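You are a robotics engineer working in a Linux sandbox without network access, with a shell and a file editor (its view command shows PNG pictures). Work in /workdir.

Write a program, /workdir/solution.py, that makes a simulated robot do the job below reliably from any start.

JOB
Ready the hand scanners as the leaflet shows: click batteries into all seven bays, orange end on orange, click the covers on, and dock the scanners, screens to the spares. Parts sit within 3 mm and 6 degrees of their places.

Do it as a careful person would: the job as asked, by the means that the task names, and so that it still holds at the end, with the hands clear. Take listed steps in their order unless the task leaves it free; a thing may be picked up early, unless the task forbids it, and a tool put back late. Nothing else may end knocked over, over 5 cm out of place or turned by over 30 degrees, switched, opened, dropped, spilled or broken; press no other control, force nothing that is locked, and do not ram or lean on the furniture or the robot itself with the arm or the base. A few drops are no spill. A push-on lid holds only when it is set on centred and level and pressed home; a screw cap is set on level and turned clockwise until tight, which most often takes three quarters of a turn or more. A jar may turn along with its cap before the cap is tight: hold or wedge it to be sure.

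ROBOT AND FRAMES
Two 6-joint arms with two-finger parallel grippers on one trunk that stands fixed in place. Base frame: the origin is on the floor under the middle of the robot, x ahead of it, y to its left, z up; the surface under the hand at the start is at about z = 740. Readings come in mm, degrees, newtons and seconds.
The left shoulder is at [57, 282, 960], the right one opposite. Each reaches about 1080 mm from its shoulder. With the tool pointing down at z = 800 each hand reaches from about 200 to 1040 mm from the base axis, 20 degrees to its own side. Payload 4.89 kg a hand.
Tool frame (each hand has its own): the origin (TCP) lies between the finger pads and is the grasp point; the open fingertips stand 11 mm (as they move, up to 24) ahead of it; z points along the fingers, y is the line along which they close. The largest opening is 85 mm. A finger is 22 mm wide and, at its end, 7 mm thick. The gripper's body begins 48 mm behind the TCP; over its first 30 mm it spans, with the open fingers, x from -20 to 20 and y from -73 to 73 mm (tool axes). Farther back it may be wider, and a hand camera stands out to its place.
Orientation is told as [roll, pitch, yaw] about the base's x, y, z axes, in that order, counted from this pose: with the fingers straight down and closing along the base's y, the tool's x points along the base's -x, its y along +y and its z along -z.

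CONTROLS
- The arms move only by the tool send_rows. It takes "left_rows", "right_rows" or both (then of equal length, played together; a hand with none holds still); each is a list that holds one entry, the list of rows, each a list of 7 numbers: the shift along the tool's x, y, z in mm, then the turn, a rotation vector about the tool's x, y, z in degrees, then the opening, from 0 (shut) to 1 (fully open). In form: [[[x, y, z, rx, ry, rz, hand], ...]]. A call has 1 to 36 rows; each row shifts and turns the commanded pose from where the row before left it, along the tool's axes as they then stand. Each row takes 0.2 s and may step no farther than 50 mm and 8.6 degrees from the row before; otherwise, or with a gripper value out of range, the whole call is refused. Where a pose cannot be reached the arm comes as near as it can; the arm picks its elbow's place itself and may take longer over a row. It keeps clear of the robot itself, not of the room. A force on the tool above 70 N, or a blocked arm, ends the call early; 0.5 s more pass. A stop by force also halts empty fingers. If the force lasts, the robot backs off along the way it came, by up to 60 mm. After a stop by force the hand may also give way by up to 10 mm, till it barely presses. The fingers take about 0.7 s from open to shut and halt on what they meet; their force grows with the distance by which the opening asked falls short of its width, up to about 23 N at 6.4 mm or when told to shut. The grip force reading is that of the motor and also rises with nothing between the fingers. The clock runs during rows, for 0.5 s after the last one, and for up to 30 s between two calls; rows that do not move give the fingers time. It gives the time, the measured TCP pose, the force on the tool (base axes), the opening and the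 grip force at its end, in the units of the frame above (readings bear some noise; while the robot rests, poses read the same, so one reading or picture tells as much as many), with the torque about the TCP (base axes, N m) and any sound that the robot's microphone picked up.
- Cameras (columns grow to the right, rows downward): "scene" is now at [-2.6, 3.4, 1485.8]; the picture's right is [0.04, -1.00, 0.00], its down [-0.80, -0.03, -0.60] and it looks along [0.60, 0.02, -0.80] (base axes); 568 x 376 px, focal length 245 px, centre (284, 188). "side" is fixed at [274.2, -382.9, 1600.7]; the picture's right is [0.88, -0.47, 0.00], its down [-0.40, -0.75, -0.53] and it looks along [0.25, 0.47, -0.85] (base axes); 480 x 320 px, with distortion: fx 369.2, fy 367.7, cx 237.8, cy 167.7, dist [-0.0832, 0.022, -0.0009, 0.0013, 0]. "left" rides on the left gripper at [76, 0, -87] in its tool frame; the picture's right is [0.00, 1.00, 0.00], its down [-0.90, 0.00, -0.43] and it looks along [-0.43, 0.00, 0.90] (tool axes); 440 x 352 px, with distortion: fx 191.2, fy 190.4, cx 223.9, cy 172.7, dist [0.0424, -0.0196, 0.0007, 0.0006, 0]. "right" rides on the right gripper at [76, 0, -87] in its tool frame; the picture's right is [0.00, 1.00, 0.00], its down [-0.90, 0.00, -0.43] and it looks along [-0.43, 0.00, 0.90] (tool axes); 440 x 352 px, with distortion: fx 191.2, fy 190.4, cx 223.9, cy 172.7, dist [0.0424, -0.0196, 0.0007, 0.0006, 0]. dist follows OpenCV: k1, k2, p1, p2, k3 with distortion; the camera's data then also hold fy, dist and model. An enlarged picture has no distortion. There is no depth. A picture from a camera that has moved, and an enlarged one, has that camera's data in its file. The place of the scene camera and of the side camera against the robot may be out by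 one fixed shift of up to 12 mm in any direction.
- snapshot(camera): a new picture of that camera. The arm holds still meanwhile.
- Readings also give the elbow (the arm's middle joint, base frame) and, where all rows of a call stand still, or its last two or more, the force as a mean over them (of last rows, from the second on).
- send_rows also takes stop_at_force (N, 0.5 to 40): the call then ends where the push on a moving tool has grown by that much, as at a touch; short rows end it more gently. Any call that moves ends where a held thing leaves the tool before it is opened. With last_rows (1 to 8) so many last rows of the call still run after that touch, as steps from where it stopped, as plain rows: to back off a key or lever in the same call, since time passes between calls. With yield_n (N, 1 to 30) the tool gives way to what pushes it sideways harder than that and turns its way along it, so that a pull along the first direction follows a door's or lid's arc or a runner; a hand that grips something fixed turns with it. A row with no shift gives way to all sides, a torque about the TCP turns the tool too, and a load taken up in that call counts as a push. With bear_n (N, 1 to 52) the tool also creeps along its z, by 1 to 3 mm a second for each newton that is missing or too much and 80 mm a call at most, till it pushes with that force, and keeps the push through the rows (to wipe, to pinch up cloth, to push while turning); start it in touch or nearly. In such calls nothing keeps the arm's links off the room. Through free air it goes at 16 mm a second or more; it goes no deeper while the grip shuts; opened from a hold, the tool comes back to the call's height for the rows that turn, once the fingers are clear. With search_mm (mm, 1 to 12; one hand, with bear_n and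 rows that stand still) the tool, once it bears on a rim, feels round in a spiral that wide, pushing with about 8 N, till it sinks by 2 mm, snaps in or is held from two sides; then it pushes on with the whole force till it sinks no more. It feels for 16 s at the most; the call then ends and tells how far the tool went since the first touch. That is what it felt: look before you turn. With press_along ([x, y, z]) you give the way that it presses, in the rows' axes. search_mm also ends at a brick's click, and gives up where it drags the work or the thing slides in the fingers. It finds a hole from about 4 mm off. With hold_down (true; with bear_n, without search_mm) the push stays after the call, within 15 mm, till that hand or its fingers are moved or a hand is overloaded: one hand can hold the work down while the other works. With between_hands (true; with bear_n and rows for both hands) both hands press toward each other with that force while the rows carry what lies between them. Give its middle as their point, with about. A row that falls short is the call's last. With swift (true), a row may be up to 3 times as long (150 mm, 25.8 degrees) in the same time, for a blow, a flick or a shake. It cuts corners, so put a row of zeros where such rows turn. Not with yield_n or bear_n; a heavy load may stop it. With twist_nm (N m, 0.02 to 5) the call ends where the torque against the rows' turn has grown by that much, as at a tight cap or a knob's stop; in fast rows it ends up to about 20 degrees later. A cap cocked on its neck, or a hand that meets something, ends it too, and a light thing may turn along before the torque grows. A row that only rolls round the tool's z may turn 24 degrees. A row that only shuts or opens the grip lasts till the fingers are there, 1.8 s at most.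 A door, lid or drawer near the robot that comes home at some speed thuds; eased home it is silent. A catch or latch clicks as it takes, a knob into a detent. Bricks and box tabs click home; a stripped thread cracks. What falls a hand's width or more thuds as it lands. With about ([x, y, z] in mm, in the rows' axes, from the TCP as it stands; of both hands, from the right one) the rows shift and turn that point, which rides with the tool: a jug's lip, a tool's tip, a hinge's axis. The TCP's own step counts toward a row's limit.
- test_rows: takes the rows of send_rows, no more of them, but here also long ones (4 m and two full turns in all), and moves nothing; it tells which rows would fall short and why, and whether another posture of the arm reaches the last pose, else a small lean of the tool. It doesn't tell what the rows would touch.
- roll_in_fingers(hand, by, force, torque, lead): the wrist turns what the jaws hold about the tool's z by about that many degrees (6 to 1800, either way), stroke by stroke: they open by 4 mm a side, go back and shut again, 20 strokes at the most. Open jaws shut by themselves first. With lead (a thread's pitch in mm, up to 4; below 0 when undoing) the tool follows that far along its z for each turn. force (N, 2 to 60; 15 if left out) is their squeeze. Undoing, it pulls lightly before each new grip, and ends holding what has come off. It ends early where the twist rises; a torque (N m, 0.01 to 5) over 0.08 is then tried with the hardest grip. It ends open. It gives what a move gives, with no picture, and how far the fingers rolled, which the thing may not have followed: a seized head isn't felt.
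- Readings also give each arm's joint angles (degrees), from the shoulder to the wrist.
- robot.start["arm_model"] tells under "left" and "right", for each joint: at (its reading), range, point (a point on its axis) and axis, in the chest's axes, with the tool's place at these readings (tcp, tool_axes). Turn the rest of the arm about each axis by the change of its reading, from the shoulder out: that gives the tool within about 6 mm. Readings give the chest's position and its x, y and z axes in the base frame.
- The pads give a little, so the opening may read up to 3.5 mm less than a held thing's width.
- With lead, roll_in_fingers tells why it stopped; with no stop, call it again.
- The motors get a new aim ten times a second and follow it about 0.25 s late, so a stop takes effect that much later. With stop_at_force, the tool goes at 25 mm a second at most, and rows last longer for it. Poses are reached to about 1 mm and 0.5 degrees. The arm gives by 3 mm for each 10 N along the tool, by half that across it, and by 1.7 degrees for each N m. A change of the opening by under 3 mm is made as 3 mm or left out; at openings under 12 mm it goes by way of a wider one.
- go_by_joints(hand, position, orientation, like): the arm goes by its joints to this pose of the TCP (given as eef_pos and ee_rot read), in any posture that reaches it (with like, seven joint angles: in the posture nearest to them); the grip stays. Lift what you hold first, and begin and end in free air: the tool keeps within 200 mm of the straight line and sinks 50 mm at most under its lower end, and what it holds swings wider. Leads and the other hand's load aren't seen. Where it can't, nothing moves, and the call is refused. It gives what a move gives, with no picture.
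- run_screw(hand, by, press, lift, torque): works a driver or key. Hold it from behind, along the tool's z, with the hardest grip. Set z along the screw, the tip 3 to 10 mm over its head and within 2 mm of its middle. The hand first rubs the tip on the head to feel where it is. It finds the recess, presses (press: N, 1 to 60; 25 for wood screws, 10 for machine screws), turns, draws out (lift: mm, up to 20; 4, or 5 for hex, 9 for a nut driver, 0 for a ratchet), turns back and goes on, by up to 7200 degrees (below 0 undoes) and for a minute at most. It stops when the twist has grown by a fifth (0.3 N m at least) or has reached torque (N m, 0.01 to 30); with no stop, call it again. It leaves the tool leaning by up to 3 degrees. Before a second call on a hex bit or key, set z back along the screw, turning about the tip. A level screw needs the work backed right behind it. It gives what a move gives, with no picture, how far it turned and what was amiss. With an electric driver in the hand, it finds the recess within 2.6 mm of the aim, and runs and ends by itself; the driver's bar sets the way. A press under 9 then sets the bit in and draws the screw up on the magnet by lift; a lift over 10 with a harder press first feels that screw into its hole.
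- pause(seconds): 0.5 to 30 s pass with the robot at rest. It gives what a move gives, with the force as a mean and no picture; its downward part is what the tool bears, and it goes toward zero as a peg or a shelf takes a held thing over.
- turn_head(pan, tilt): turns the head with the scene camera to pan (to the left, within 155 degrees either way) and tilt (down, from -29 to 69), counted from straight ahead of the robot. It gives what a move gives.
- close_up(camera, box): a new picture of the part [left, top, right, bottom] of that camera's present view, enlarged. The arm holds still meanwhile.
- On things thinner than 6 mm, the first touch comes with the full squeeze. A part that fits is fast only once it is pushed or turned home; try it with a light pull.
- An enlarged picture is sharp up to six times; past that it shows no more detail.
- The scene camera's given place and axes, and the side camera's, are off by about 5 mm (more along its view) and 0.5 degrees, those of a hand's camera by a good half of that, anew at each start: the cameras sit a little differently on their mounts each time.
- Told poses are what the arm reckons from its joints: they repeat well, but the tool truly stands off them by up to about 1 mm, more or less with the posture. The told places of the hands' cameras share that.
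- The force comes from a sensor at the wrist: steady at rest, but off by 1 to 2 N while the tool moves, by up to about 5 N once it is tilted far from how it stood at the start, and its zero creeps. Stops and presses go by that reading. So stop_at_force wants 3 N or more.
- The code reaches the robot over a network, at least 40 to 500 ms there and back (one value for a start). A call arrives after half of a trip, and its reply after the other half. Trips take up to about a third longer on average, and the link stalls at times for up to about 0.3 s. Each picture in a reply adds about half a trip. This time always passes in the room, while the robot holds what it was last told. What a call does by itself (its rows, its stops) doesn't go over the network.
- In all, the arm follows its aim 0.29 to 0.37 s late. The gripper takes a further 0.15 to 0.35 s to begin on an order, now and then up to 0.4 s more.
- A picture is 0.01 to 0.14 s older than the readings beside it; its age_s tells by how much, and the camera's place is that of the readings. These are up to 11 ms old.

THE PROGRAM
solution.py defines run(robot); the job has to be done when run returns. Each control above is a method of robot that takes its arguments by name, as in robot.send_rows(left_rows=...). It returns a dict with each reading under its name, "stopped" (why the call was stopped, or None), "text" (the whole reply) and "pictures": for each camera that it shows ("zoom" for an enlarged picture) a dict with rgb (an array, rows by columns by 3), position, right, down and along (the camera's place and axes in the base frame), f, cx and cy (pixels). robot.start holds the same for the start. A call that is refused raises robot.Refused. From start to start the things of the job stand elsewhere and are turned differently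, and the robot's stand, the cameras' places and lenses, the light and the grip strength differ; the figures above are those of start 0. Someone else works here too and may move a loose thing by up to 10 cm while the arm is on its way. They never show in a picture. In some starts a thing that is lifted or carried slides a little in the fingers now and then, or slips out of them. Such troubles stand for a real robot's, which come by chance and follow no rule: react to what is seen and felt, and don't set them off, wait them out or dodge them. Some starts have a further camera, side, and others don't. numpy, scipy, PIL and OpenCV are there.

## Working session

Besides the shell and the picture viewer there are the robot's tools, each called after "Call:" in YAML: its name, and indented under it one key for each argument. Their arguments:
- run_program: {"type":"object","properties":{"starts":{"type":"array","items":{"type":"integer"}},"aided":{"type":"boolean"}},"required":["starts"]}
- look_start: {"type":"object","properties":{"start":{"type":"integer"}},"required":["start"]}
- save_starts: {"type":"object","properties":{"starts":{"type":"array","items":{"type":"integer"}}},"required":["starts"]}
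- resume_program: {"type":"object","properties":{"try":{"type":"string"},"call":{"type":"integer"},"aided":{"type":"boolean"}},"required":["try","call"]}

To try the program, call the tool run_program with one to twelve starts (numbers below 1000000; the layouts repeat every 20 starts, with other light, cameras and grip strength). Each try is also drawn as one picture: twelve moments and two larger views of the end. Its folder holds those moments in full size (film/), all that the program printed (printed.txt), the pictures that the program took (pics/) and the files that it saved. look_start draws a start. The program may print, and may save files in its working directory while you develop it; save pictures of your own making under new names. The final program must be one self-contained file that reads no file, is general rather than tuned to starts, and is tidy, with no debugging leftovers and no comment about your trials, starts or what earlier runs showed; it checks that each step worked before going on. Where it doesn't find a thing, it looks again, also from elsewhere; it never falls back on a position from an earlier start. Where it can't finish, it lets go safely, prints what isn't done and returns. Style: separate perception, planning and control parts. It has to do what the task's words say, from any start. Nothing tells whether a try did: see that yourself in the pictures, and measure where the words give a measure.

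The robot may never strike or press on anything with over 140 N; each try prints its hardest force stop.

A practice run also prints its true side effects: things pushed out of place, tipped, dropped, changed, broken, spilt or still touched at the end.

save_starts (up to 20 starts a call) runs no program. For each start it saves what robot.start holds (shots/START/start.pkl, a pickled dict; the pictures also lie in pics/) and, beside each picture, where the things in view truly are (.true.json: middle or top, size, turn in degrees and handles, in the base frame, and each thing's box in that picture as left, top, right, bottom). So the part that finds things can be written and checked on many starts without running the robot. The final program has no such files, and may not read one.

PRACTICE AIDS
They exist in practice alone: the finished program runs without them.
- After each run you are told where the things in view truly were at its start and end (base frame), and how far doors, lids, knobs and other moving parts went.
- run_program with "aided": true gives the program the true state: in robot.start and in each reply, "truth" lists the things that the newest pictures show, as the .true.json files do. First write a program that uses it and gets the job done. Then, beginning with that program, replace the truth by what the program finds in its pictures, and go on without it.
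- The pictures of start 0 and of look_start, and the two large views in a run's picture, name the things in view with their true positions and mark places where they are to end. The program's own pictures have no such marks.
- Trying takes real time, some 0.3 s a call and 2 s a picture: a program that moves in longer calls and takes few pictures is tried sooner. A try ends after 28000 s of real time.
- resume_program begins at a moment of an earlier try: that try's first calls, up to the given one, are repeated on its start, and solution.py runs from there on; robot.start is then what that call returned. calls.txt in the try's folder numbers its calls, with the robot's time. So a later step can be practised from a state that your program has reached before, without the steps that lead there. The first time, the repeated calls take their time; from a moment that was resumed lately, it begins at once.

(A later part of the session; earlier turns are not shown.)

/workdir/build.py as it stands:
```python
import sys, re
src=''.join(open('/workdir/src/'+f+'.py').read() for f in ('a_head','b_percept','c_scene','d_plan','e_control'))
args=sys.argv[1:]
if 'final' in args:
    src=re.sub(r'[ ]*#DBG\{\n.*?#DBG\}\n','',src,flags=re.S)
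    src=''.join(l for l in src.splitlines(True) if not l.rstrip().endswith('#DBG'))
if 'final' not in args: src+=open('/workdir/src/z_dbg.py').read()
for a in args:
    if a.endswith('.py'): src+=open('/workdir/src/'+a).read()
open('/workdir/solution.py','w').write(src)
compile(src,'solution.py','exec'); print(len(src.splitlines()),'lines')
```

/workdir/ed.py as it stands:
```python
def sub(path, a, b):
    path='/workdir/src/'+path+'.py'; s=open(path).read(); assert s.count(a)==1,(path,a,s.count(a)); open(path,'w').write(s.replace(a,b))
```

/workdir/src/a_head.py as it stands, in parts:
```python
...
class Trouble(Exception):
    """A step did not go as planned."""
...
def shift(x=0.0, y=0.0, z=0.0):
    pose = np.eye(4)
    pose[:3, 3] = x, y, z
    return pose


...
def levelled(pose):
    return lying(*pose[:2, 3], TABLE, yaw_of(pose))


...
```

```bash
cd /workdir; python3 build.py x_late.py; ls CHECK RESUME 2>&1; cat rep.py
```

```text
1721 lines
ls: cannot access 'CHECK': No such file or directory
ls: cannot access 'RESUME': No such file or directory
import sys,re
for d in sys.argv[1:]:
    print('==',d[5:])
    for l in open(d+'/log.txt'):
        l=l.rstrip()
        if l.startswith('TROUBLE drop'): continue
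        if re.match(r'DROP|TROUBLE',l): print(l[:150])
        elif l.startswith('   recognised'): print('  ',re.sub(r'\] \[.*\]',']',l[14:]))
        elif l.startswith('   truth'): print('      err',re.search(r'\[.*?\]',l)[0],re.search(r"'yaw.*'tilt': \d+",l)[0].replace("'",''))
```

Call:
run_program:
  starts: [27,42,35,48]
  aided: true

```text
start 27: the program ran to its end; ended at 1068 s after 470 calls; force stops 0; side effects: none; picture: runs/021_start27/film.png
truly, at the start (base frame, mm): charging cradle middle [741.0, 10.0, 762.0], turned -85.0 degrees; hand scanner middle [527.0, 245.0, 751.0], turned -82.0 degrees; hand scanner middle [545.0, 161.0, 751.0], turned -92.0 degrees; hand scanner middle [547.0, 76.0, 751.0], turned -91.0 degrees; scanner battery middle [581.0, -312.0, 746.0], turned -173.0 degrees; scanner battery middle [582.0, -89.0, 746.0], turned -83.0 degrees; scanner battery middle [633.0, -214.0, 746.0], turned -12.0 degrees; scanner battery middle [794.0, -261.0, 746.0], turned -26.0 degrees; scanner battery middle [498.0, -231.0, 746.0], turned -130.0 degrees; scanner battery middle [484.0, -316.0, 746.0], turned 41.0 degrees; scanner battery middle [663.0, -315.0, 746.0], turned 98.0 degrees; battery cover middle [823.0, 219.0, 746.0], turned -86.0 degrees; battery cover middle [668.0, 342.0, 746.0], turned -1.0 degrees; battery cover middle [579.0, -7.0, 746.0], turned -107.0 degrees; red end stop middle [685.0, 430.0, 771.0], turned 0.0 degrees; bearing block middle [617.0, 410.0, 751.0], turned -90.0 degrees
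truly, at the end (base frame, mm): charging cradle middle [742.0, 10.0, 762.0], turned -85.0 degrees; hand scanner middle [780.0, 105.0, 831.0], turned 95.0 degrees; hand scanner middle [789.0, 14.0, 831.0], turned 95.0 degrees; hand scanner middle [797.0, -74.0, 831.0], turned 95.0 degrees; scanner battery middle [811.0, -73.0, 827.0], turned 95.0 degrees; scanner battery middle [695.0, 103.0, 763.0], turned -84.0 degrees; scanner battery middle [707.0, -25.0, 763.0], turned -85.0 degrees; scanner battery middle [713.0, -89.0, 763.0], turned -85.0 degrees; scanner battery middle [701.0, 39.0, 763.0], turned -85.0 degrees; scanner battery middle [802.0, 16.0, 827.0], turned 95.0 degrees; scanner battery middle [794.0, 106.0, 827.0], turned 95.0 degrees; battery cover middle [806.0, 16.0, 827.0], turned 95.0 degrees; battery cover middle [797.0, 106.0, 827.0], turned -85.0 degrees; battery cover middle [814.0, -73.0, 827.0], turned 95.0 degrees; guide rail middle [497.0, 720.0, 751.0], turned -90.0 degrees; bearing block middle [505.0, 520.0, 751.0], turned -93.0 degrees
Trouble: drop.
Trouble: drop.
Trouble: drop.
Trouble: drop.
Trouble: drop.
Trouble: the scanner slipped out of the right hand.
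Trouble: something is in the way of the fingers at the scanner.
Trouble: something is in the way of the fingers at the scanner.
Trouble: something is in the way of the fingers at the scanner.

start 42: the program ran to its end; ended at 1260 s after 550 calls; force stops 0; side effects: none; picture: runs/021_start42/film.png
truly, at the start (base frame, mm): charging cradle middle [695.0, -1.0, 762.0], turned -84.0 degrees; hand scanner middle [511.0, 307.0, 751.0], turned -87.0 degrees; hand scanner middle [505.0, 199.0, 751.0], turned -85.0 degrees; hand scanner middle [498.0, 120.0, 751.0], turned -89.0 degrees; scanner battery middle [799.0, -219.0, 746.0], turned 35.0 degrees; scanner battery middle [540.0, 22.0, 746.0], turned -32.0 degrees; scanner battery middle [622.0, -258.0, 746.0], turned -9.0 degrees; scanner battery middle [549.0, -229.0, 746.0], turned 156.0 degrees; scanner battery middle [437.0, -70.0, 746.0], turned -71.0 degrees; scanner battery middle [450.0, -139.0, 746.0], turned -86.0 degrees; scanner battery middle [527.0, -146.0, 746.0], turned -92.0 degrees; battery cover middle [648.0, 272.0, 746.0], turned 107.0 degrees; battery cover middle [558.0, 402.0, 746.0], turned -76.0 degrees; battery cover middle [445.0, 29.0, 746.0], turned -115.0 degrees; red end stop middle [635.0, 480.0, 771.0], turned 0.0 degrees; bearing block middle [567.0, 460.0, 751.0], turned -90.0 degrees
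truly, at the end (base frame, mm): charging cradle middle [695.0, -1.0, 762.0], turned -84.0 degrees; hand scanner middle [731.0, 94.0, 831.0], turned 97.0 degrees; hand scanner middle [742.0, 4.0, 831.0], turned 96.0 degrees; hand scanner middle [753.0, -85.0, 831.0], turned 96.0 degrees; scanner battery middle [745.0, 96.0, 827.0], turned 97.0 degrees; scanner battery middle [755.0, 5.0, 827.0], turned 96.0 degrees; scanner battery middle [669.0, -101.0, 763.0], turned -84.0 degrees; scanner battery middle [662.0, -37.0, 763.0], turned -84.0 degrees; scanner battery middle [767.0, -84.0, 827.0], turned 96.0 degrees; scanner battery middle [647.0, 90.0, 763.0], turned -83.0 degrees; scanner battery middle [654.0, 26.0, 763.0], turned -84.0 degrees; battery cover middle [759.0, 6.0, 827.0], turned -84.0 degrees; battery cover middle [748.0, 96.0, 827.0], turned 97.0 degrees; battery cover middle [770.0, -83.0, 827.0], turned 96.0 degrees; bearing block middle [455.0, 570.0, 751.0], turned -93.0 degrees; short divider middle [559.0, -605.0, 775.0], turned -90.0 degrees
Trouble: drop.
Trouble: drop.
Trouble: drop.
Trouble: drop.
Trouble: drop.
Trouble: drop.
Trouble: drop.
Trouble: the scanner slipped out of the right hand.
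Trouble: drop.
Trouble: drop.
Trouble: drop.

start 35: the program ran to its end; ended at 918 s after 462 calls; force stops 0; side effects: none; picture: runs/021_start35/film.png
truly, at the start (base frame, mm): charging cradle middle [794.0, -52.0, 762.0], turned -92.0 degrees; hand scanner middle [612.0, 234.0, 751.0], turned -95.0 degrees; hand scanner middle [594.0, 128.0, 751.0], turned -68.0 degrees; hand scanner middle [598.0, 20.0, 751.0], turned -89.0 degrees; scanner battery middle [616.0, -56.0, 746.0], turned -14.0 degrees; scanner battery middle [769.0, -279.0, 746.0], turned -66.0 degrees; scanner battery middle [541.0, -298.0, 746.0], turned -178.0 degrees; scanner battery middle [685.0, -362.0, 746.0], turned 171.0 degrees; scanner battery middle [522.0, -158.0, 746.0], turned 11.0 degrees; scanner battery middle [655.0, -281.0, 746.0], turned -90.0 degrees; scanner battery middle [920.0, -248.0, 746.0], turned 138.0 degrees; battery cover middle [824.0, 185.0, 746.0], turned 152.0 degrees; battery cover middle [746.0, 288.0, 746.0], turned -153.0 degrees; battery cover middle [534.0, -65.0, 746.0], turned -129.0 degrees; bearing block middle [611.0, 360.0, 751.0], turned -92.0 degrees; bearing block middle [555.0, 360.0, 751.0], turned -87.0 degrees
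truly, at the end (base frame, mm): charging cradle middle [794.0, -52.0, 762.0], turned -92.0 degrees; hand scanner middle [612.0, 234.0, 751.0], turned -95.0 degrees; hand scanner middle [942.0, -146.0, 793.0], turned 98.0 degrees; hand scanner middle [880.0, -160.0, 794.0], turned 90.0 degrees; scanner battery middle [760.0, 45.0, 763.0], turned -92.0 degrees; scanner battery middle [753.0, -146.0, 763.0], turned -92.0 degrees; scanner battery middle [869.0, -160.0, 785.0], turned 90.0 degrees; scanner battery middle [755.0, -83.0, 763.0], turned -92.0 degrees; scanner battery middle [931.0, -146.0, 784.0], turned 98.0 degrees; scanner battery middle [758.0, -19.0, 763.0], turned -92.0 degrees; scanner battery middle [608.0, 234.0, 765.0], turned -95.0 degrees; battery cover middle [929.0, -146.0, 781.0], turned 98.0 degrees; battery cover middle [608.0, 234.0, 768.0], turned -95.0 degrees; battery cover middle [867.0, -160.0, 782.0], turned 90.0 degrees; guide rail middle [547.0, 670.0, 751.0], turned -90.0 degrees; scanner leaflet middle [1064.0, 37.0, 873.0], turned -78.0 degrees
Trouble: drop.
Trouble: drop.
Trouble: drop.
Trouble: drop.
Trouble: drop.
Trouble: drop.
Trouble: drop.
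Trouble: the scanner slipped out of the left hand.
Trouble: drop.
Trouble: the arm has no way there.
Trouble: the arm has no way there.
Trouble: the arm has no way there.
Trouble: the arm has no way there.
Trouble: the arm has no way there.
Trouble: the arm has no way there.
Trouble: the arm has no way there.
Trouble: the arm has no way there.
Trouble: the arm has no way there.
Trouble: the arm has no way there.
Trouble: the arm has no way there.
Trouble: the arm has no way there.
Not done: 0 batteries to click in, 0 covers to click on, 3 scanners to dock.

start 48: the program ran to its end; ended at 906 s after 425 calls; force stops 0; side effects: none; picture: runs/021_start48/film.png
truly, at the start (base frame, mm): charging cradle middle [642.0, 77.0, 762.0], turned -96.0 degrees; hand scanner middle [580.0, 400.0, 751.0], turned 92.0 degrees; hand scanner middle [458.0, 280.0, 751.0], turned -82.0 degrees; hand scanner middle [450.0, 123.0, 751.0], turned -97.0 degrees; scanner battery middle [500.0, -76.0, 746.0], turned -6.0 degrees; scanner battery middle [592.0, -174.0, 746.0], turned 87.0 degrees; scanner battery middle [488.0, -210.0, 746.0], turned -115.0 degrees; scanner battery middle [669.0, -124.0, 746.0], turned -91.0 degrees; scanner battery middle [568.0, -107.0, 746.0], turned 92.0 degrees; scanner battery middle [407.0, -111.0, 746.0], turned -99.0 degrees; scanner battery middle [369.0, -183.0, 746.0], turned -123.0 degrees; battery cover middle [715.0, 283.0, 746.0], turned -17.0 degrees; battery cover middle [591.0, 295.0, 746.0], turned -29.0 degrees; battery cover middle [404.0, -19.0, 746.0], turned -137.0 degrees; track thumb nut middle [659.0, 510.0, 756.0], turned -90.0 degrees; scanner leaflet middle [868.0, 180.0, 873.0], turned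 -92.0 degrees
truly, at the end (base frame, mm): charging cradle middle [642.0, 77.0, 762.0], turned -96.0 degrees; hand scanner middle [689.0, 72.0, 831.0], turned 84.0 degrees; hand scanner middle [697.0, 161.0, 831.0], turned 84.0 degrees; hand scanner middle [679.0, -18.0, 831.0], turned 84.0 degrees; scanner battery middle [693.0, -19.0, 827.0], turned 84.0 degrees; scanner battery middle [711.0, 160.0, 827.0], turned 84.0 degrees; scanner battery middle [594.0, -15.0, 763.0], turned -96.0 degrees; scanner battery middle [601.0, 49.0, 763.0], turned -96.0 degrees; scanner battery middle [702.0, 71.0, 827.0], turned 84.0 degrees; scanner battery middle [614.0, 176.0, 763.0], turned -96.0 degrees; scanner battery middle [608.0, 113.0, 763.0], turned -96.0 degrees; battery cover middle [706.0, 71.0, 827.0], turned -96.0 degrees; battery cover middle [714.0, 159.0, 827.0], turned 84.0 degrees; battery cover middle [696.0, -20.0, 827.0], turned -96.0 degrees; bearing block middle [405.0, 620.0, 751.0], turned -93.0 degrees; bearing block middle [461.0, 620.0, 751.0], turned -91.0 degrees
Trouble: drop.
Trouble: drop.
Trouble: drop.
Trouble: drop.
Trouble: drop.
Trouble: something is in the way of the fingers at the scanner.
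Trouble: drop.
```

```bash
cd /workdir; python3 rep.py runs/021_start*; grep -n "TROUBLE\|PICK scanner\|SEARCH scanner\|DROP scanner" runs/021_start35/log.txt | tail -30
```

```text
== 021_start27
DROP battery 0.9 [-0.3, 4.5, 37.4, 0.1, -0.1, 0.1]
   battery [716.3 -84.9 758.7 | 3.5 3.3 -75.9] 0.73 False
      err [-1.   0.4  0.8] yaw: -76.0, tilt: 6
DROP battery 0.6 [-0.3, 22.0, 36.6, -0.3, 0.2, 0.3]
   battery [719.5 -23.7 758.4 | 3.9 1.7 -84.6] 0.81 False
      err [-0.  -0.   0.1] yaw: -86.0, tilt: 5
DROP battery 0.6 [0.8, -21.5, 26.0, 0.0, -0.1, -0.0]
   battery [508.6 243.6 760.0 | -5.3 0.5 -83.4] 0.75 False
      err [-0.2  0.3  0.5] yaw: -84.0, tilt: 6
DROP cover 1.0 [-0.2, -0.0, 25.2, -0.1, -0.2, -0.1]
   cover [544.0 76.8 762.3 | -0.3 0.4 89.7] 0.81 False
      err [-0.9 -0.8  0.7] yaw: -90.0, tilt: 0
DROP cover 1.0 [0.4, 0.1, 13.1, 0.1, -0.3, -0.2]
   cover [544.1 76.4 762.4 | -0.4 -0.2 88.2] 0.82 False
      err [-1.   0.6  0.6] yaw: -92.0, tilt: 0
TROUBLE the scanner slipped out of the right hand
   scanner [541.9 143.7 739.7 | -0.1 0.1 -79.3] 0.61 False
      err [-0.9  0.3  0.3] yaw: -80.0, tilt: 0
TROUBLE something is in the way of the fingers at the scanner
   scanner [548.8 74.9 739.8 | -0.5 0.0 -90.2] 0.56 False
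      err [-0.9  0.1  0.2] yaw: -90.0, tilt: 0
TROUBLE something is in the way of the fingers at the scanner
   scanner [548.5 75.1 739.9 | -0.0 -0.1 -89.6] 0.59 False
      err [-0.6 -0.1  0.1] yaw: -90.0, tilt: 0
TROUBLE something is in the way of the fingers at the scanner
   scanner [548.7 75.0 739.7 | -0.4 0.0 -89.6] 0.62 False
      err [-0.8  0.   0.3] yaw: -90.0, tilt: 0
== 021_start35
DROP battery 0.3 [5.8, -27.0, 22.0, 0.5, 0.2, -0.2]
   battery [569.7 115.5 760.7 | -3.2 -0.7 -64.0] 0.6 False
      err [-0.   0.3  0.8] yaw: -64.0, tilt: 7
DROP battery 1.0 [-0.5, -0.5, 7.1, -0.4, 0.0, 0.2]
   battery [591.2 125.1 758.4 | -0.0 -0.3 -67.8] 0.72 False
      err [-0.2 -0.2  1.1] yaw: -68.0, tilt: 0
DROP cover 0.9 [-0.4, -5.7, 25.2, 0.1, 0.1, 0.3]
   cover [599.6 19.5 765.5 | 8.4 -0.7 90.9] 0.77 False
      err [ 0.5 -0.4  1.6] yaw: -89.0, tilt: 8
DROP cover 0.9 [-0.9, -5.1, 26.7, 0.2, 0.2, 0.0]
   cover [602.1 19.1 765.9 | -9.4 -0.0 -86.7] 0.75 False
      err [-0.1  0.9  1.2] yaw: -86.0, tilt: 8
DROP cover 0.8 [-0.2, -13.0, 25.0, 0.3, 0.2, 0.3]
   cover [601.2 129.3 765.4 | -8.4 -0.5 -67.7] 0.77 False
      err [0.  0.3 1.7] yaw: -68.0, tilt: 8
DROP cover 0.9 [0.9, 6.8, 26.2, -0.0, 0.2, 0.1]
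   cover [598.3 127.6 765.3 | 8.8 0.6 116.4] 0.81 False
      err [ 0.9 -0.1  1.8] yaw: -64.0, tilt: 8
DROP scanner 0.3 [-3.2, 47.4, -26.5, -0.6, 0.1, 0.4]
   scanner [862.3 -162.2 816.4 | -164.2 -1.6 91.5] 0.72 False
      err [-1.3 -0.   1.2] yaw: 92.0, tilt: 166
TROUBLE the scanner slipped out of the left hand
   scanner [860.8 -162.1 816.8 | -165.0 -1.5 91.8] 0.73 False
      err [ 0.  -0.1  0.8] yaw: 92.0, tilt: 166
   scanner [603.9 -27.4 738.9 | -0.0 -0.1 -129.6] 0.85 False
      err [0.1 0.4 1.1] yaw: -130.0, tilt: 0
DROP scanner 0.95 [0.3, 86.4, 0.8, -0.2, 0.1, -0.3]
TROUBLE the arm has no way there
TROUBLE the arm has no way there
TROUBLE the arm has no way there
TROUBLE the arm has no way there
TROUBLE the arm has no way there
TROUBLE the arm has no way there
TROUBLE the arm has no way there
TROUBLE the arm has no way there
TROUBLE the arm has no way there
== 021_start42
DROP battery 0.6 [-0.6, 19.3, 25.8, 0.2, 0.1, -0.0]
   battery [511.3 204.6 762.6 | -3.0 -0.1 -95.2] 0.63 False
      err [ 0.3  0.4 -1.1] yaw: -95.0, tilt: 0
DROP battery 0.3 [5.3, 34.0, 37.6, -0.2, 0.1, -0.5]
   battery [690.9 21.6 758.8 | -8.7 1.6 -79.3] 0.68 False
      err [0.1 0.4 0.8] yaw: -79.0, tilt: 7
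DROP battery 0.3 [3.4, 35.1, 37.2, -0.2, 0.4, 0.3]
   battery [700.4 -35.7 758.7 | -5.9 2.5 -85.3] 0.64 False
      err [-1.1 -0.1  0.9] yaw: -85.0, tilt: 7
DROP cover 0.3 [4.8, -41.2, 26.2, 0.2, 0.0, 0.2]
   cover [541.6 131.7 767.3 | -8.1 -2.9 -98.7] 0.67 False
      err [ 1.5  0.1 -0.3] yaw: -99.0, tilt: 9
DROP cover 0.9 [-0.1, 6.6, 25.5, 0.1, -0.2, -0.1]
   cover [502.3 120.0 765.9 | -9.3 0.2 -86.2] 0.76 False
      err [ 0.7 -0.1  1.2] yaw: -86.0, tilt: 8
DROP cover 0.3 [0.8, 43.5, 26.9, 0.2, 0.3, -0.5]
   cover [526.8 129.5 769.3 | 0.3 3.5 -0.8] 0.48 False
      err [10.8 -8.4 -2.3] yaw: -90.0, tilt: 8
   cover [785.9 -276.3 762.4 | 158.8 88.6 -111.7] -0.26 False
   cover [536.8 120.4 765.8 | -8.1 0.1 -89.5] 0.66 False
      err [0.4 0.6 1.2] yaw: -90.0, tilt: 8
DROP cover 0.6 [3.8, 31.3, 26.9, -0.1, -0.4, 0.1]
   cover [528.8 113.0 766.9 | 8.1 -4.7 96.8] 0.7 False
      err [1.3 0.4 1.2] yaw: -84.0, tilt: 9
TROUBLE the scanner slipped out of the right hand
   scanner [485.4 56.6 740.0 | -1.0 -0.3 -70.3] 0.55 False
      err [0.4 0.3 0. ] yaw: -70.0, tilt: 0
DROP scanner 1.0 [0.5, 48.0, -0.1, 0.2, -0.1, -0.1]
   scanner [730.3 3.7 830.1 | 90.1 -0.4 96.2] 0.49 False
      err [ 0.8 -0.9  0.9] yaw: 96.0, tilt: 90
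DROP scanner 0.8 [1.5, 50.4, -4.0, 0.1, 0.1, 0.1]
   scanner [734.7 4.4 831.4 | 93.6 -0.4 96.9] 0.53 False
      err [ 0.4 -0.8  0.3] yaw: 96.0, tilt: 94
DROP scanner 0.3 [17.3, 51.1, 5.0, 0.0, -0.3, -0.2]
   scanner [733.4 20.4 860.5 | 90.1 0.2 97.9] 0.55 False
      err [ 0.7 -0.9 -1.5] yaw: 97.0, tilt: 90
== 021_start48
DROP cover 0.95 [0.7, 2.7, 25.0, -0.3, -0.4, -0.1]
   cover [582.2 401.0 763.4 | 0.3 0.5 90.9] 0.76 False
      err [ 0.7 -0.1 -0.4] yaw: -89.0, tilt: 0
DROP cover 1.0 [0.1, 0.0, 13.3, 0.2, -0.3, -0.1]
   cover [581.8 400.8 762.9 | 0.1 0.2 91.7] 0.77 False
      err [1.2 0.1 0.1] yaw: -88.0, tilt: 0
DROP cover 1.0 [0.1, 0.4, 25.5, -0.2, -0.2, 0.1]
   cover [454.2 280.0 762.9 | -2.3 0.3 -82.1] 0.81 False
      err [0.6 0.  0.1] yaw: -82.0, tilt: 0
DROP cover 1.0 [0.1, -0.3, 13.4, -0.2, 0.0, -0.1]
   cover [445.7 123.4 763.2 | 1.0 1.5 82.9] 0.79 False
      err [ 0.2 -0.6 -0.2] yaw: 83.0, tilt: 0
DROP scanner 0.3 [39.6, 46.4, 5.9, -0.4, -0.4, -0.4]
   scanner [720.7 328.7 772.8 | -179.6 65.3 179.7] 0.66 False
      err [ 0.3 -0.6  1.8] yaw: 179.0, tilt: 115
TROUBLE something is in the way of the fingers at the scanner
   scanner [720.8 328.3 772.5 | -180.0 64.6 179.2] 0.69 False
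      err [ 0.3 -0.1  2.2] yaw: 179.0, tilt: 115
DROP scanner 0.9 [-0.5, 48.2, -0.6, 0.2, -0.1, 0.2]
   scanner [687.6 163.3 831.7 | 89.7 -0.1 83.4] 0.51 False
      err [ 0.5 -0.  -0.7] yaw: 84.0, tilt: 90
226:TROUBLE drop
267:TROUBLE drop
331:TROUBLE drop
364:TROUBLE drop
440:TROUBLE drop
470:TROUBLE drop
512:PICK scanner [599.2 19.1 740.0 | 0.0 -0.0 -89.0] 363 [('left', '[0.0 0.0 23.9 | 180.0 0.0 -90.0]'), ('right', '[0.0 63.0 11.0 | 0.0 70.0 -90.0]')]
536:DROP scanner 0.3 [-3.2, 47.4, -26.5, -0.6, 0.1, 0.4]
538:TROUBLE drop
544:SEARCH scanner [ 904. -177.  752.]
553:PICK scanner [595.8 126.9 740.0 | -0.0 -0.0 -67.1] 369 [('left', '[0.0 0.0 23.9 | 180.0 0.0 -90.0]'), ('right', '[0.0 63.0 11.0 | 0.0 70.0 -90.0]')]
564:TROUBLE the scanner slipped out of the left hand
570:SEARCH scanner [ 904. -177.  752.]
579:SEARCH scanner [585. -20. 752.]
588:PICK scanner [603.9 -27.4 740.0 | 0.0 0.0 -129.6] 360 [('left', '[0.0 0.0 23.9 | 180.0 0.0 -90.0]'), ('right', '[0.0 63.0 11.0 | 0.0 70.0 -90.0]')]
610:DROP scanner 0.95 [0.3, 86.4, 0.8, -0.2, 0.1, -0.3]
612:TROUBLE drop
617:SEARCH scanner [ 961. -167.  752.]
619:TROUBLE the arm has no way there
622:TROUBLE the arm has no way there
625:TROUBLE the arm has no way there
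628:TROUBLE the arm has no way there
631:TROUBLE the arm has no way there
634:TROUBLE the arm has no way there
637:TROUBLE the arm has no way there
640:TROUBLE the arm has no way there
643:TROUBLE the arm has no way there
```

View /workdir/runs/021_start35/film.png

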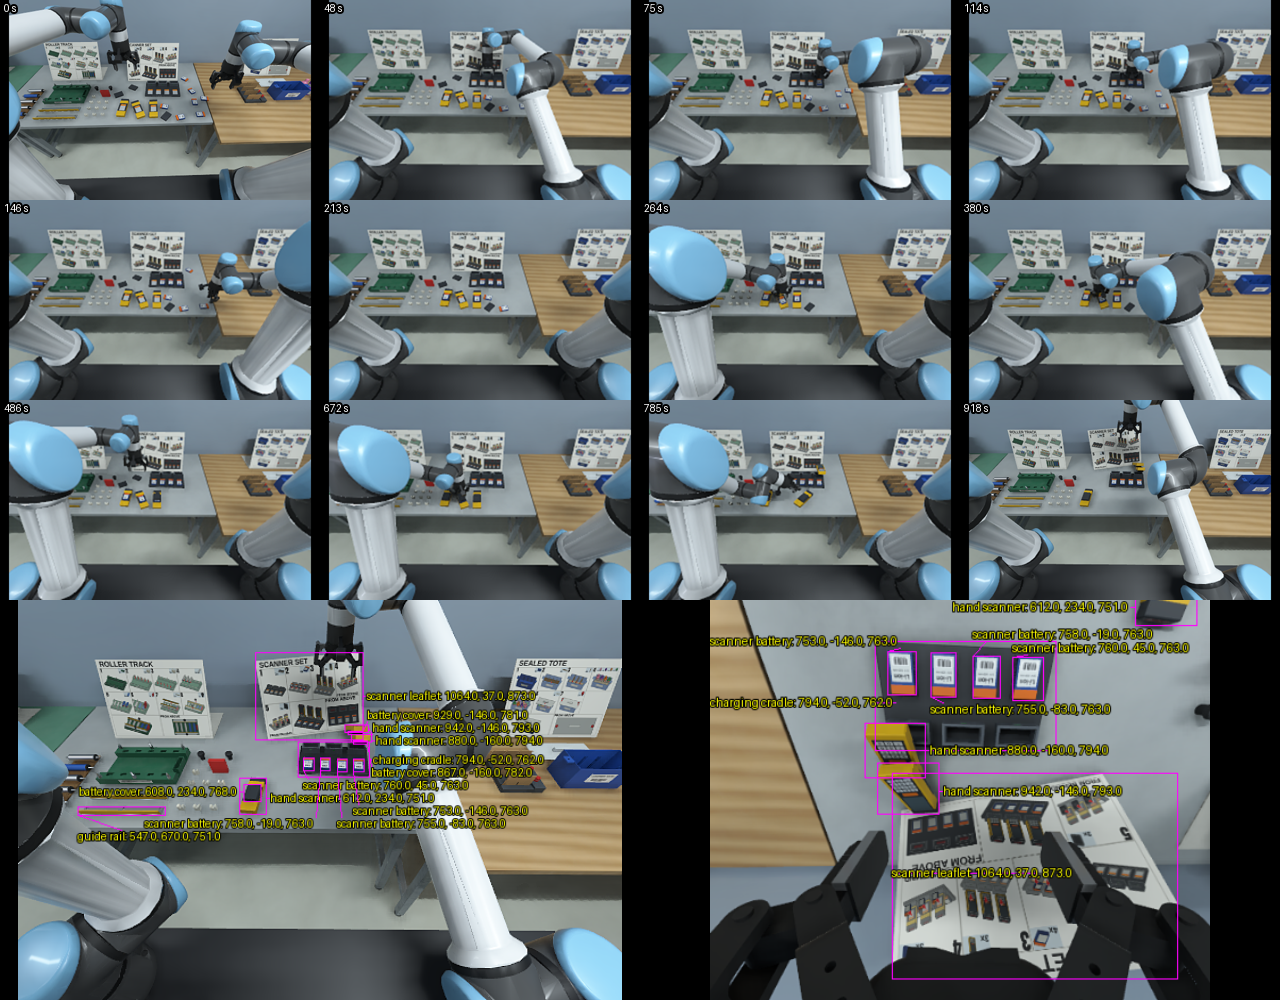

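```bash
cd /workdir; sed -n 608,628p runs/021_start35/log.txt | cut -c1-260; tail -5 runs/021_start35/calls.txt | cut -c1-300; grep -n "TROUBLE something" -B9 runs/021_start27/log.txt | cut -c1-220 | tail -42
```

```text
   host 0 [752.8 -146.9 756.0 | -0.0 -0.0 -92.0] sup 0.85 n 171 was [752.7 -146.9 756.0 | 0.0 0.0 -92.0]
427 t877 r 3  [838.8, -143.0, 984.4] [-0.2, -18.0, -2.0] F [-1.0, 0.5, -3.0] w 56.0 27.5 
DROP scanner 0.95 [0.3, 86.4, 0.8, -0.2, 0.1, -0.3]
428 t878 r 3  [838.7, -143.1, 984.4] [-0.2, -18.0, -2.0] F [-0.7, 0.4, -0.9] w 65.5 0.0 
TROUBLE drop
429 t880 r 1  [838.7, -143.1, 984.5] [-0.2, -18.0, -2.0] F [-0.5, 0.4, -0.8] w 73.6 0.1 
430 t882 r 5  [825.6, -142.5, 1027.6] [-0.2, -18.0, -2.0] F [-0.4, -0.1, -0.1] w 73.6 0.1 
431 t886 r 21  [397.6, -638.5, 1018.3] [0.1, 0.2, -0.1] F [0.1, 0.2, 0.3] w 73.6 0.0 
      like scanner 0.82 [613.0 231.1 740.0 | 0.0 0.0 -96.0]
SEARCH scanner [ 961. -167.  752.]
439 t895 r 26  [854.7, -46.8, 946.7] [0.1, 0.0, -0.1] F [-0.7, 0.3, 0.3] w 85.1 0.2 
TROUBLE the arm has no way there
441 t896 r 1  [854.6, -46.8, 946.6] [0.1, 0.0, -0.1] F [-0.7, 0.5, 0.3] w 85.1 0.0 
442 t898 r 5  [854.8, -47.2, 991.5] [0.1, 0.0, -0.1] F [-1.1, 0.2, 0.2] w 85.1 0.2 
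TROUBLE the arm has no way there
443 t899 r 1  [854.8, -47.1, 991.5] [0.1, 0.0, -0.1] F [-0.9, 0.6, -0.1] w 85.1 0.2 
444 t900 r 5  [853.7, -47.1, 1005.5] [0.1, -0.5, -0.1] F [-1.1, 0.6, 0.4] w 85.1 0.1 ['right hand out of reach, approached as far as the arm can: row 2 (row 2: joint 3 at its end (1 is at the shoulder); short by 16.0 mm and 0.0 degrees)']
TROUBLE the arm has no way there
445 t901 r 1  [853.7, -47.2, 1005.5] [0.1, -0.4, -0.1] F [-1.2, 0.3, 0.4] w 85.1 0.1 
446 t902 r 5  [852.5, -48.2, 1012.5] [0.2, -0.6, -0.1] F [-0.8, 0.1, 1.1] w 85.1 0.1 ['right hand out of reach, approached as far as the arm can: row 1 (row 1: joint 3 at its end (1 is at the shoulder); short by 8.0 mm and 0.0 degrees)']
TROUBLE the arm has no way there
458 913.9 s send_rows
459 914.9 s send_rows
460 915.8 s send_rows
461 916.8 s send_rows
462 917.7 s send_rows
501-      bred [540.0 143.6 745.3 | -4.9 0.9 -79.7] 262 0.46
502-   recognised scanner [541.9 143.7 739.7 | -0.1 0.1 -79.3] [541.9 143.7 750.7] 0.61 False
503-   truth [-0.9  0.3  0.3] {'centre': [541.0, 144.0, 751.0], 'yaw': -80.0, 'tilt': 0, 'foot_top_z': [740.0, 762.0]}
504-PICK scanner [548.8 74.6 740.0 | 0.0 0.0 -89.9] 553 [('left', '[0.0 6.0 23.9 | 180.0 0.0 -90.0]'), ('right', '[0.0 63.0 11.0 | 0.0 70.0 -90.0]')]
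505-331 t747 l 7  [572.8, 74.6, 828.5] [0.2, 0.0, 0.4] F [0.4, -0.6, -0.6] w 62.4 0.1 
506-      like scanner 0.88 [548.8 75.6 740.0 | 0.0 0.0 -89.9]
507-   sight scanner [549.6 75.2 740.2 | 0.0 -0.0 -89.9] sup 0.85 n 46 was [548.8 74.6 740.0 | 0.0 0.0 -89.9]
508-333 t749 l 3  [555.5, 74.8, 808.3] [-0.3, 0.0, -0.1] F [0.0, -1.0, -0.3] w 62.4 0.0 
509-334 t752 l 10 {'stop_at_force': 5} [555.9, 75.4, 774.5] [0.4, 0.1, -0.1] F [-0.4, -0.1, 0.8] w 62.4 0.6 
510:TROUBLE something is in the way of the fingers at the scanner
--
521-      bred [548.9 74.7 739.9 | -0.3 -0.3 -90.1] 289 0.56
522-      bred [548.8 74.9 739.8 | -0.5 0.0 -90.2] 289 0.56
523-      bred [548.3 75.4 742.2 | -1.3 1.1 -90.4] 264 0.51
524-   recognised scanner [548.8 74.9 739.8 | -0.5 0.0 -90.2] [548.9  74.9 750.8] 0.56 False
525-   truth [-0.9  0.1  0.2] {'centre': [548.0, 75.0, 751.0], 'yaw': -90.0, 'tilt': 0, 'foot_top_z': [740.0, 762.0]}
526-PICK scanner [548.8 74.9 740.0 | 0.0 0.0 -90.2] 527 [('left', '[0.0 0.0 23.9 | 180.0 0.0 -90.0]'), ('right', '[0.0 63.0 11.0 | 0.0 70.0 -90.0]')]
527-351 t788 l 8  [565.9, 74.4, 827.8] [-0.1, -0.1, -0.1] F [0.1, -0.4, -0.8] w 62.4 0.1 
528-352 t789 l 3  [548.8, 75.1, 808.5] [0.0, 0.0, -0.1] F [0.2, -0.3, -0.4] w 62.4 0.2 
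529-353 t792 l 10 {'stop_at_force': 5} [548.1, 74.7, 773.8] [0.1, 0.1, -0.1] F [-0.2, -0.8, -0.7] w 62.4 0.2 
530:TROUBLE something is in the way of the fingers at the scanner
--
541-      bred [548.4 75.0 740.1 | -0.5 0.3 -90.0] 288 0.58
542-      bred [548.5 75.1 739.9 | -0.0 -0.1 -89.6] 289 0.59
543-      bred [546.7 77.3 745.3 | -4.3 -0.1 -91.3] 234 0.46
544-   recognised scanner [548.5 75.1 739.9 | -0.0 -0.1 -89.6] [548.6  75.1 750.9] 0.59 False
545-   truth [-0.6 -0.1  0.1] {'centre': [548.0, 75.0, 751.0], 'yaw': -90.0, 'tilt': 0, 'foot_top_z': [740.0, 762.0]}
546-PICK scanner [548.5 75.1 740.0 | 0.0 0.0 -89.6] 553 [('left', '[-0.0 -6.0 23.9 | 180.0 0.0 -90.0]'), ('right', '[0.0 63.0 11.0 | 0.0 70.0 -90.0]')]
547-370 t828 l 9  [559.8, 74.4, 827.6] [0.0, 0.0, 0.4] F [0.0, -0.3, 0.1] w 62.4 0.0 
548-371 t830 l 3  [542.6, 75.3, 808.3] [0.0, 0.0, 0.4] F [-0.2, -0.2, -0.5] w 62.4 0.1 
549-372 t832 l 10 {'stop_at_force': 5} [542.6, 75.3, 774.4] [0.2, 0.0, 0.4] F [0.1, -0.5, 0.5] w 62.4 0.4 
550:TROUBLE something is in the way of the fingers at the scanner
```

```bash
cd /workdir; cat > /tmp/e.py <<'EOF'
from ed import sub
sub('e_control', """                name, self.part = self.part.kind.name, None
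                raise Trouble(f"the {name} slipped out of the {self.side} hand")""", """                part, self.part = self.part, None
                part.pose = levelled(part.pose)
                raise Trouble(f"the {part.kind.name} slipped out of the {self.side} hand")""")
sub('d_plan', "poses[::3] + [goal]", "poses[3::3] + [goal]")
sub('x_late', "hand.part = None; hand.opening", "hand.part.pose = levelled(hand.part.pose); hand.part = None; hand.opening")
sub('x_drop', "shift(z=-30) @ hand.pose @ hand.held;", "levelled(hand.pose @ hand.held);")
EOF
PYTHONPATH=. python3 /tmp/e.py; python3 build.py
```

```text
1690 lines
```

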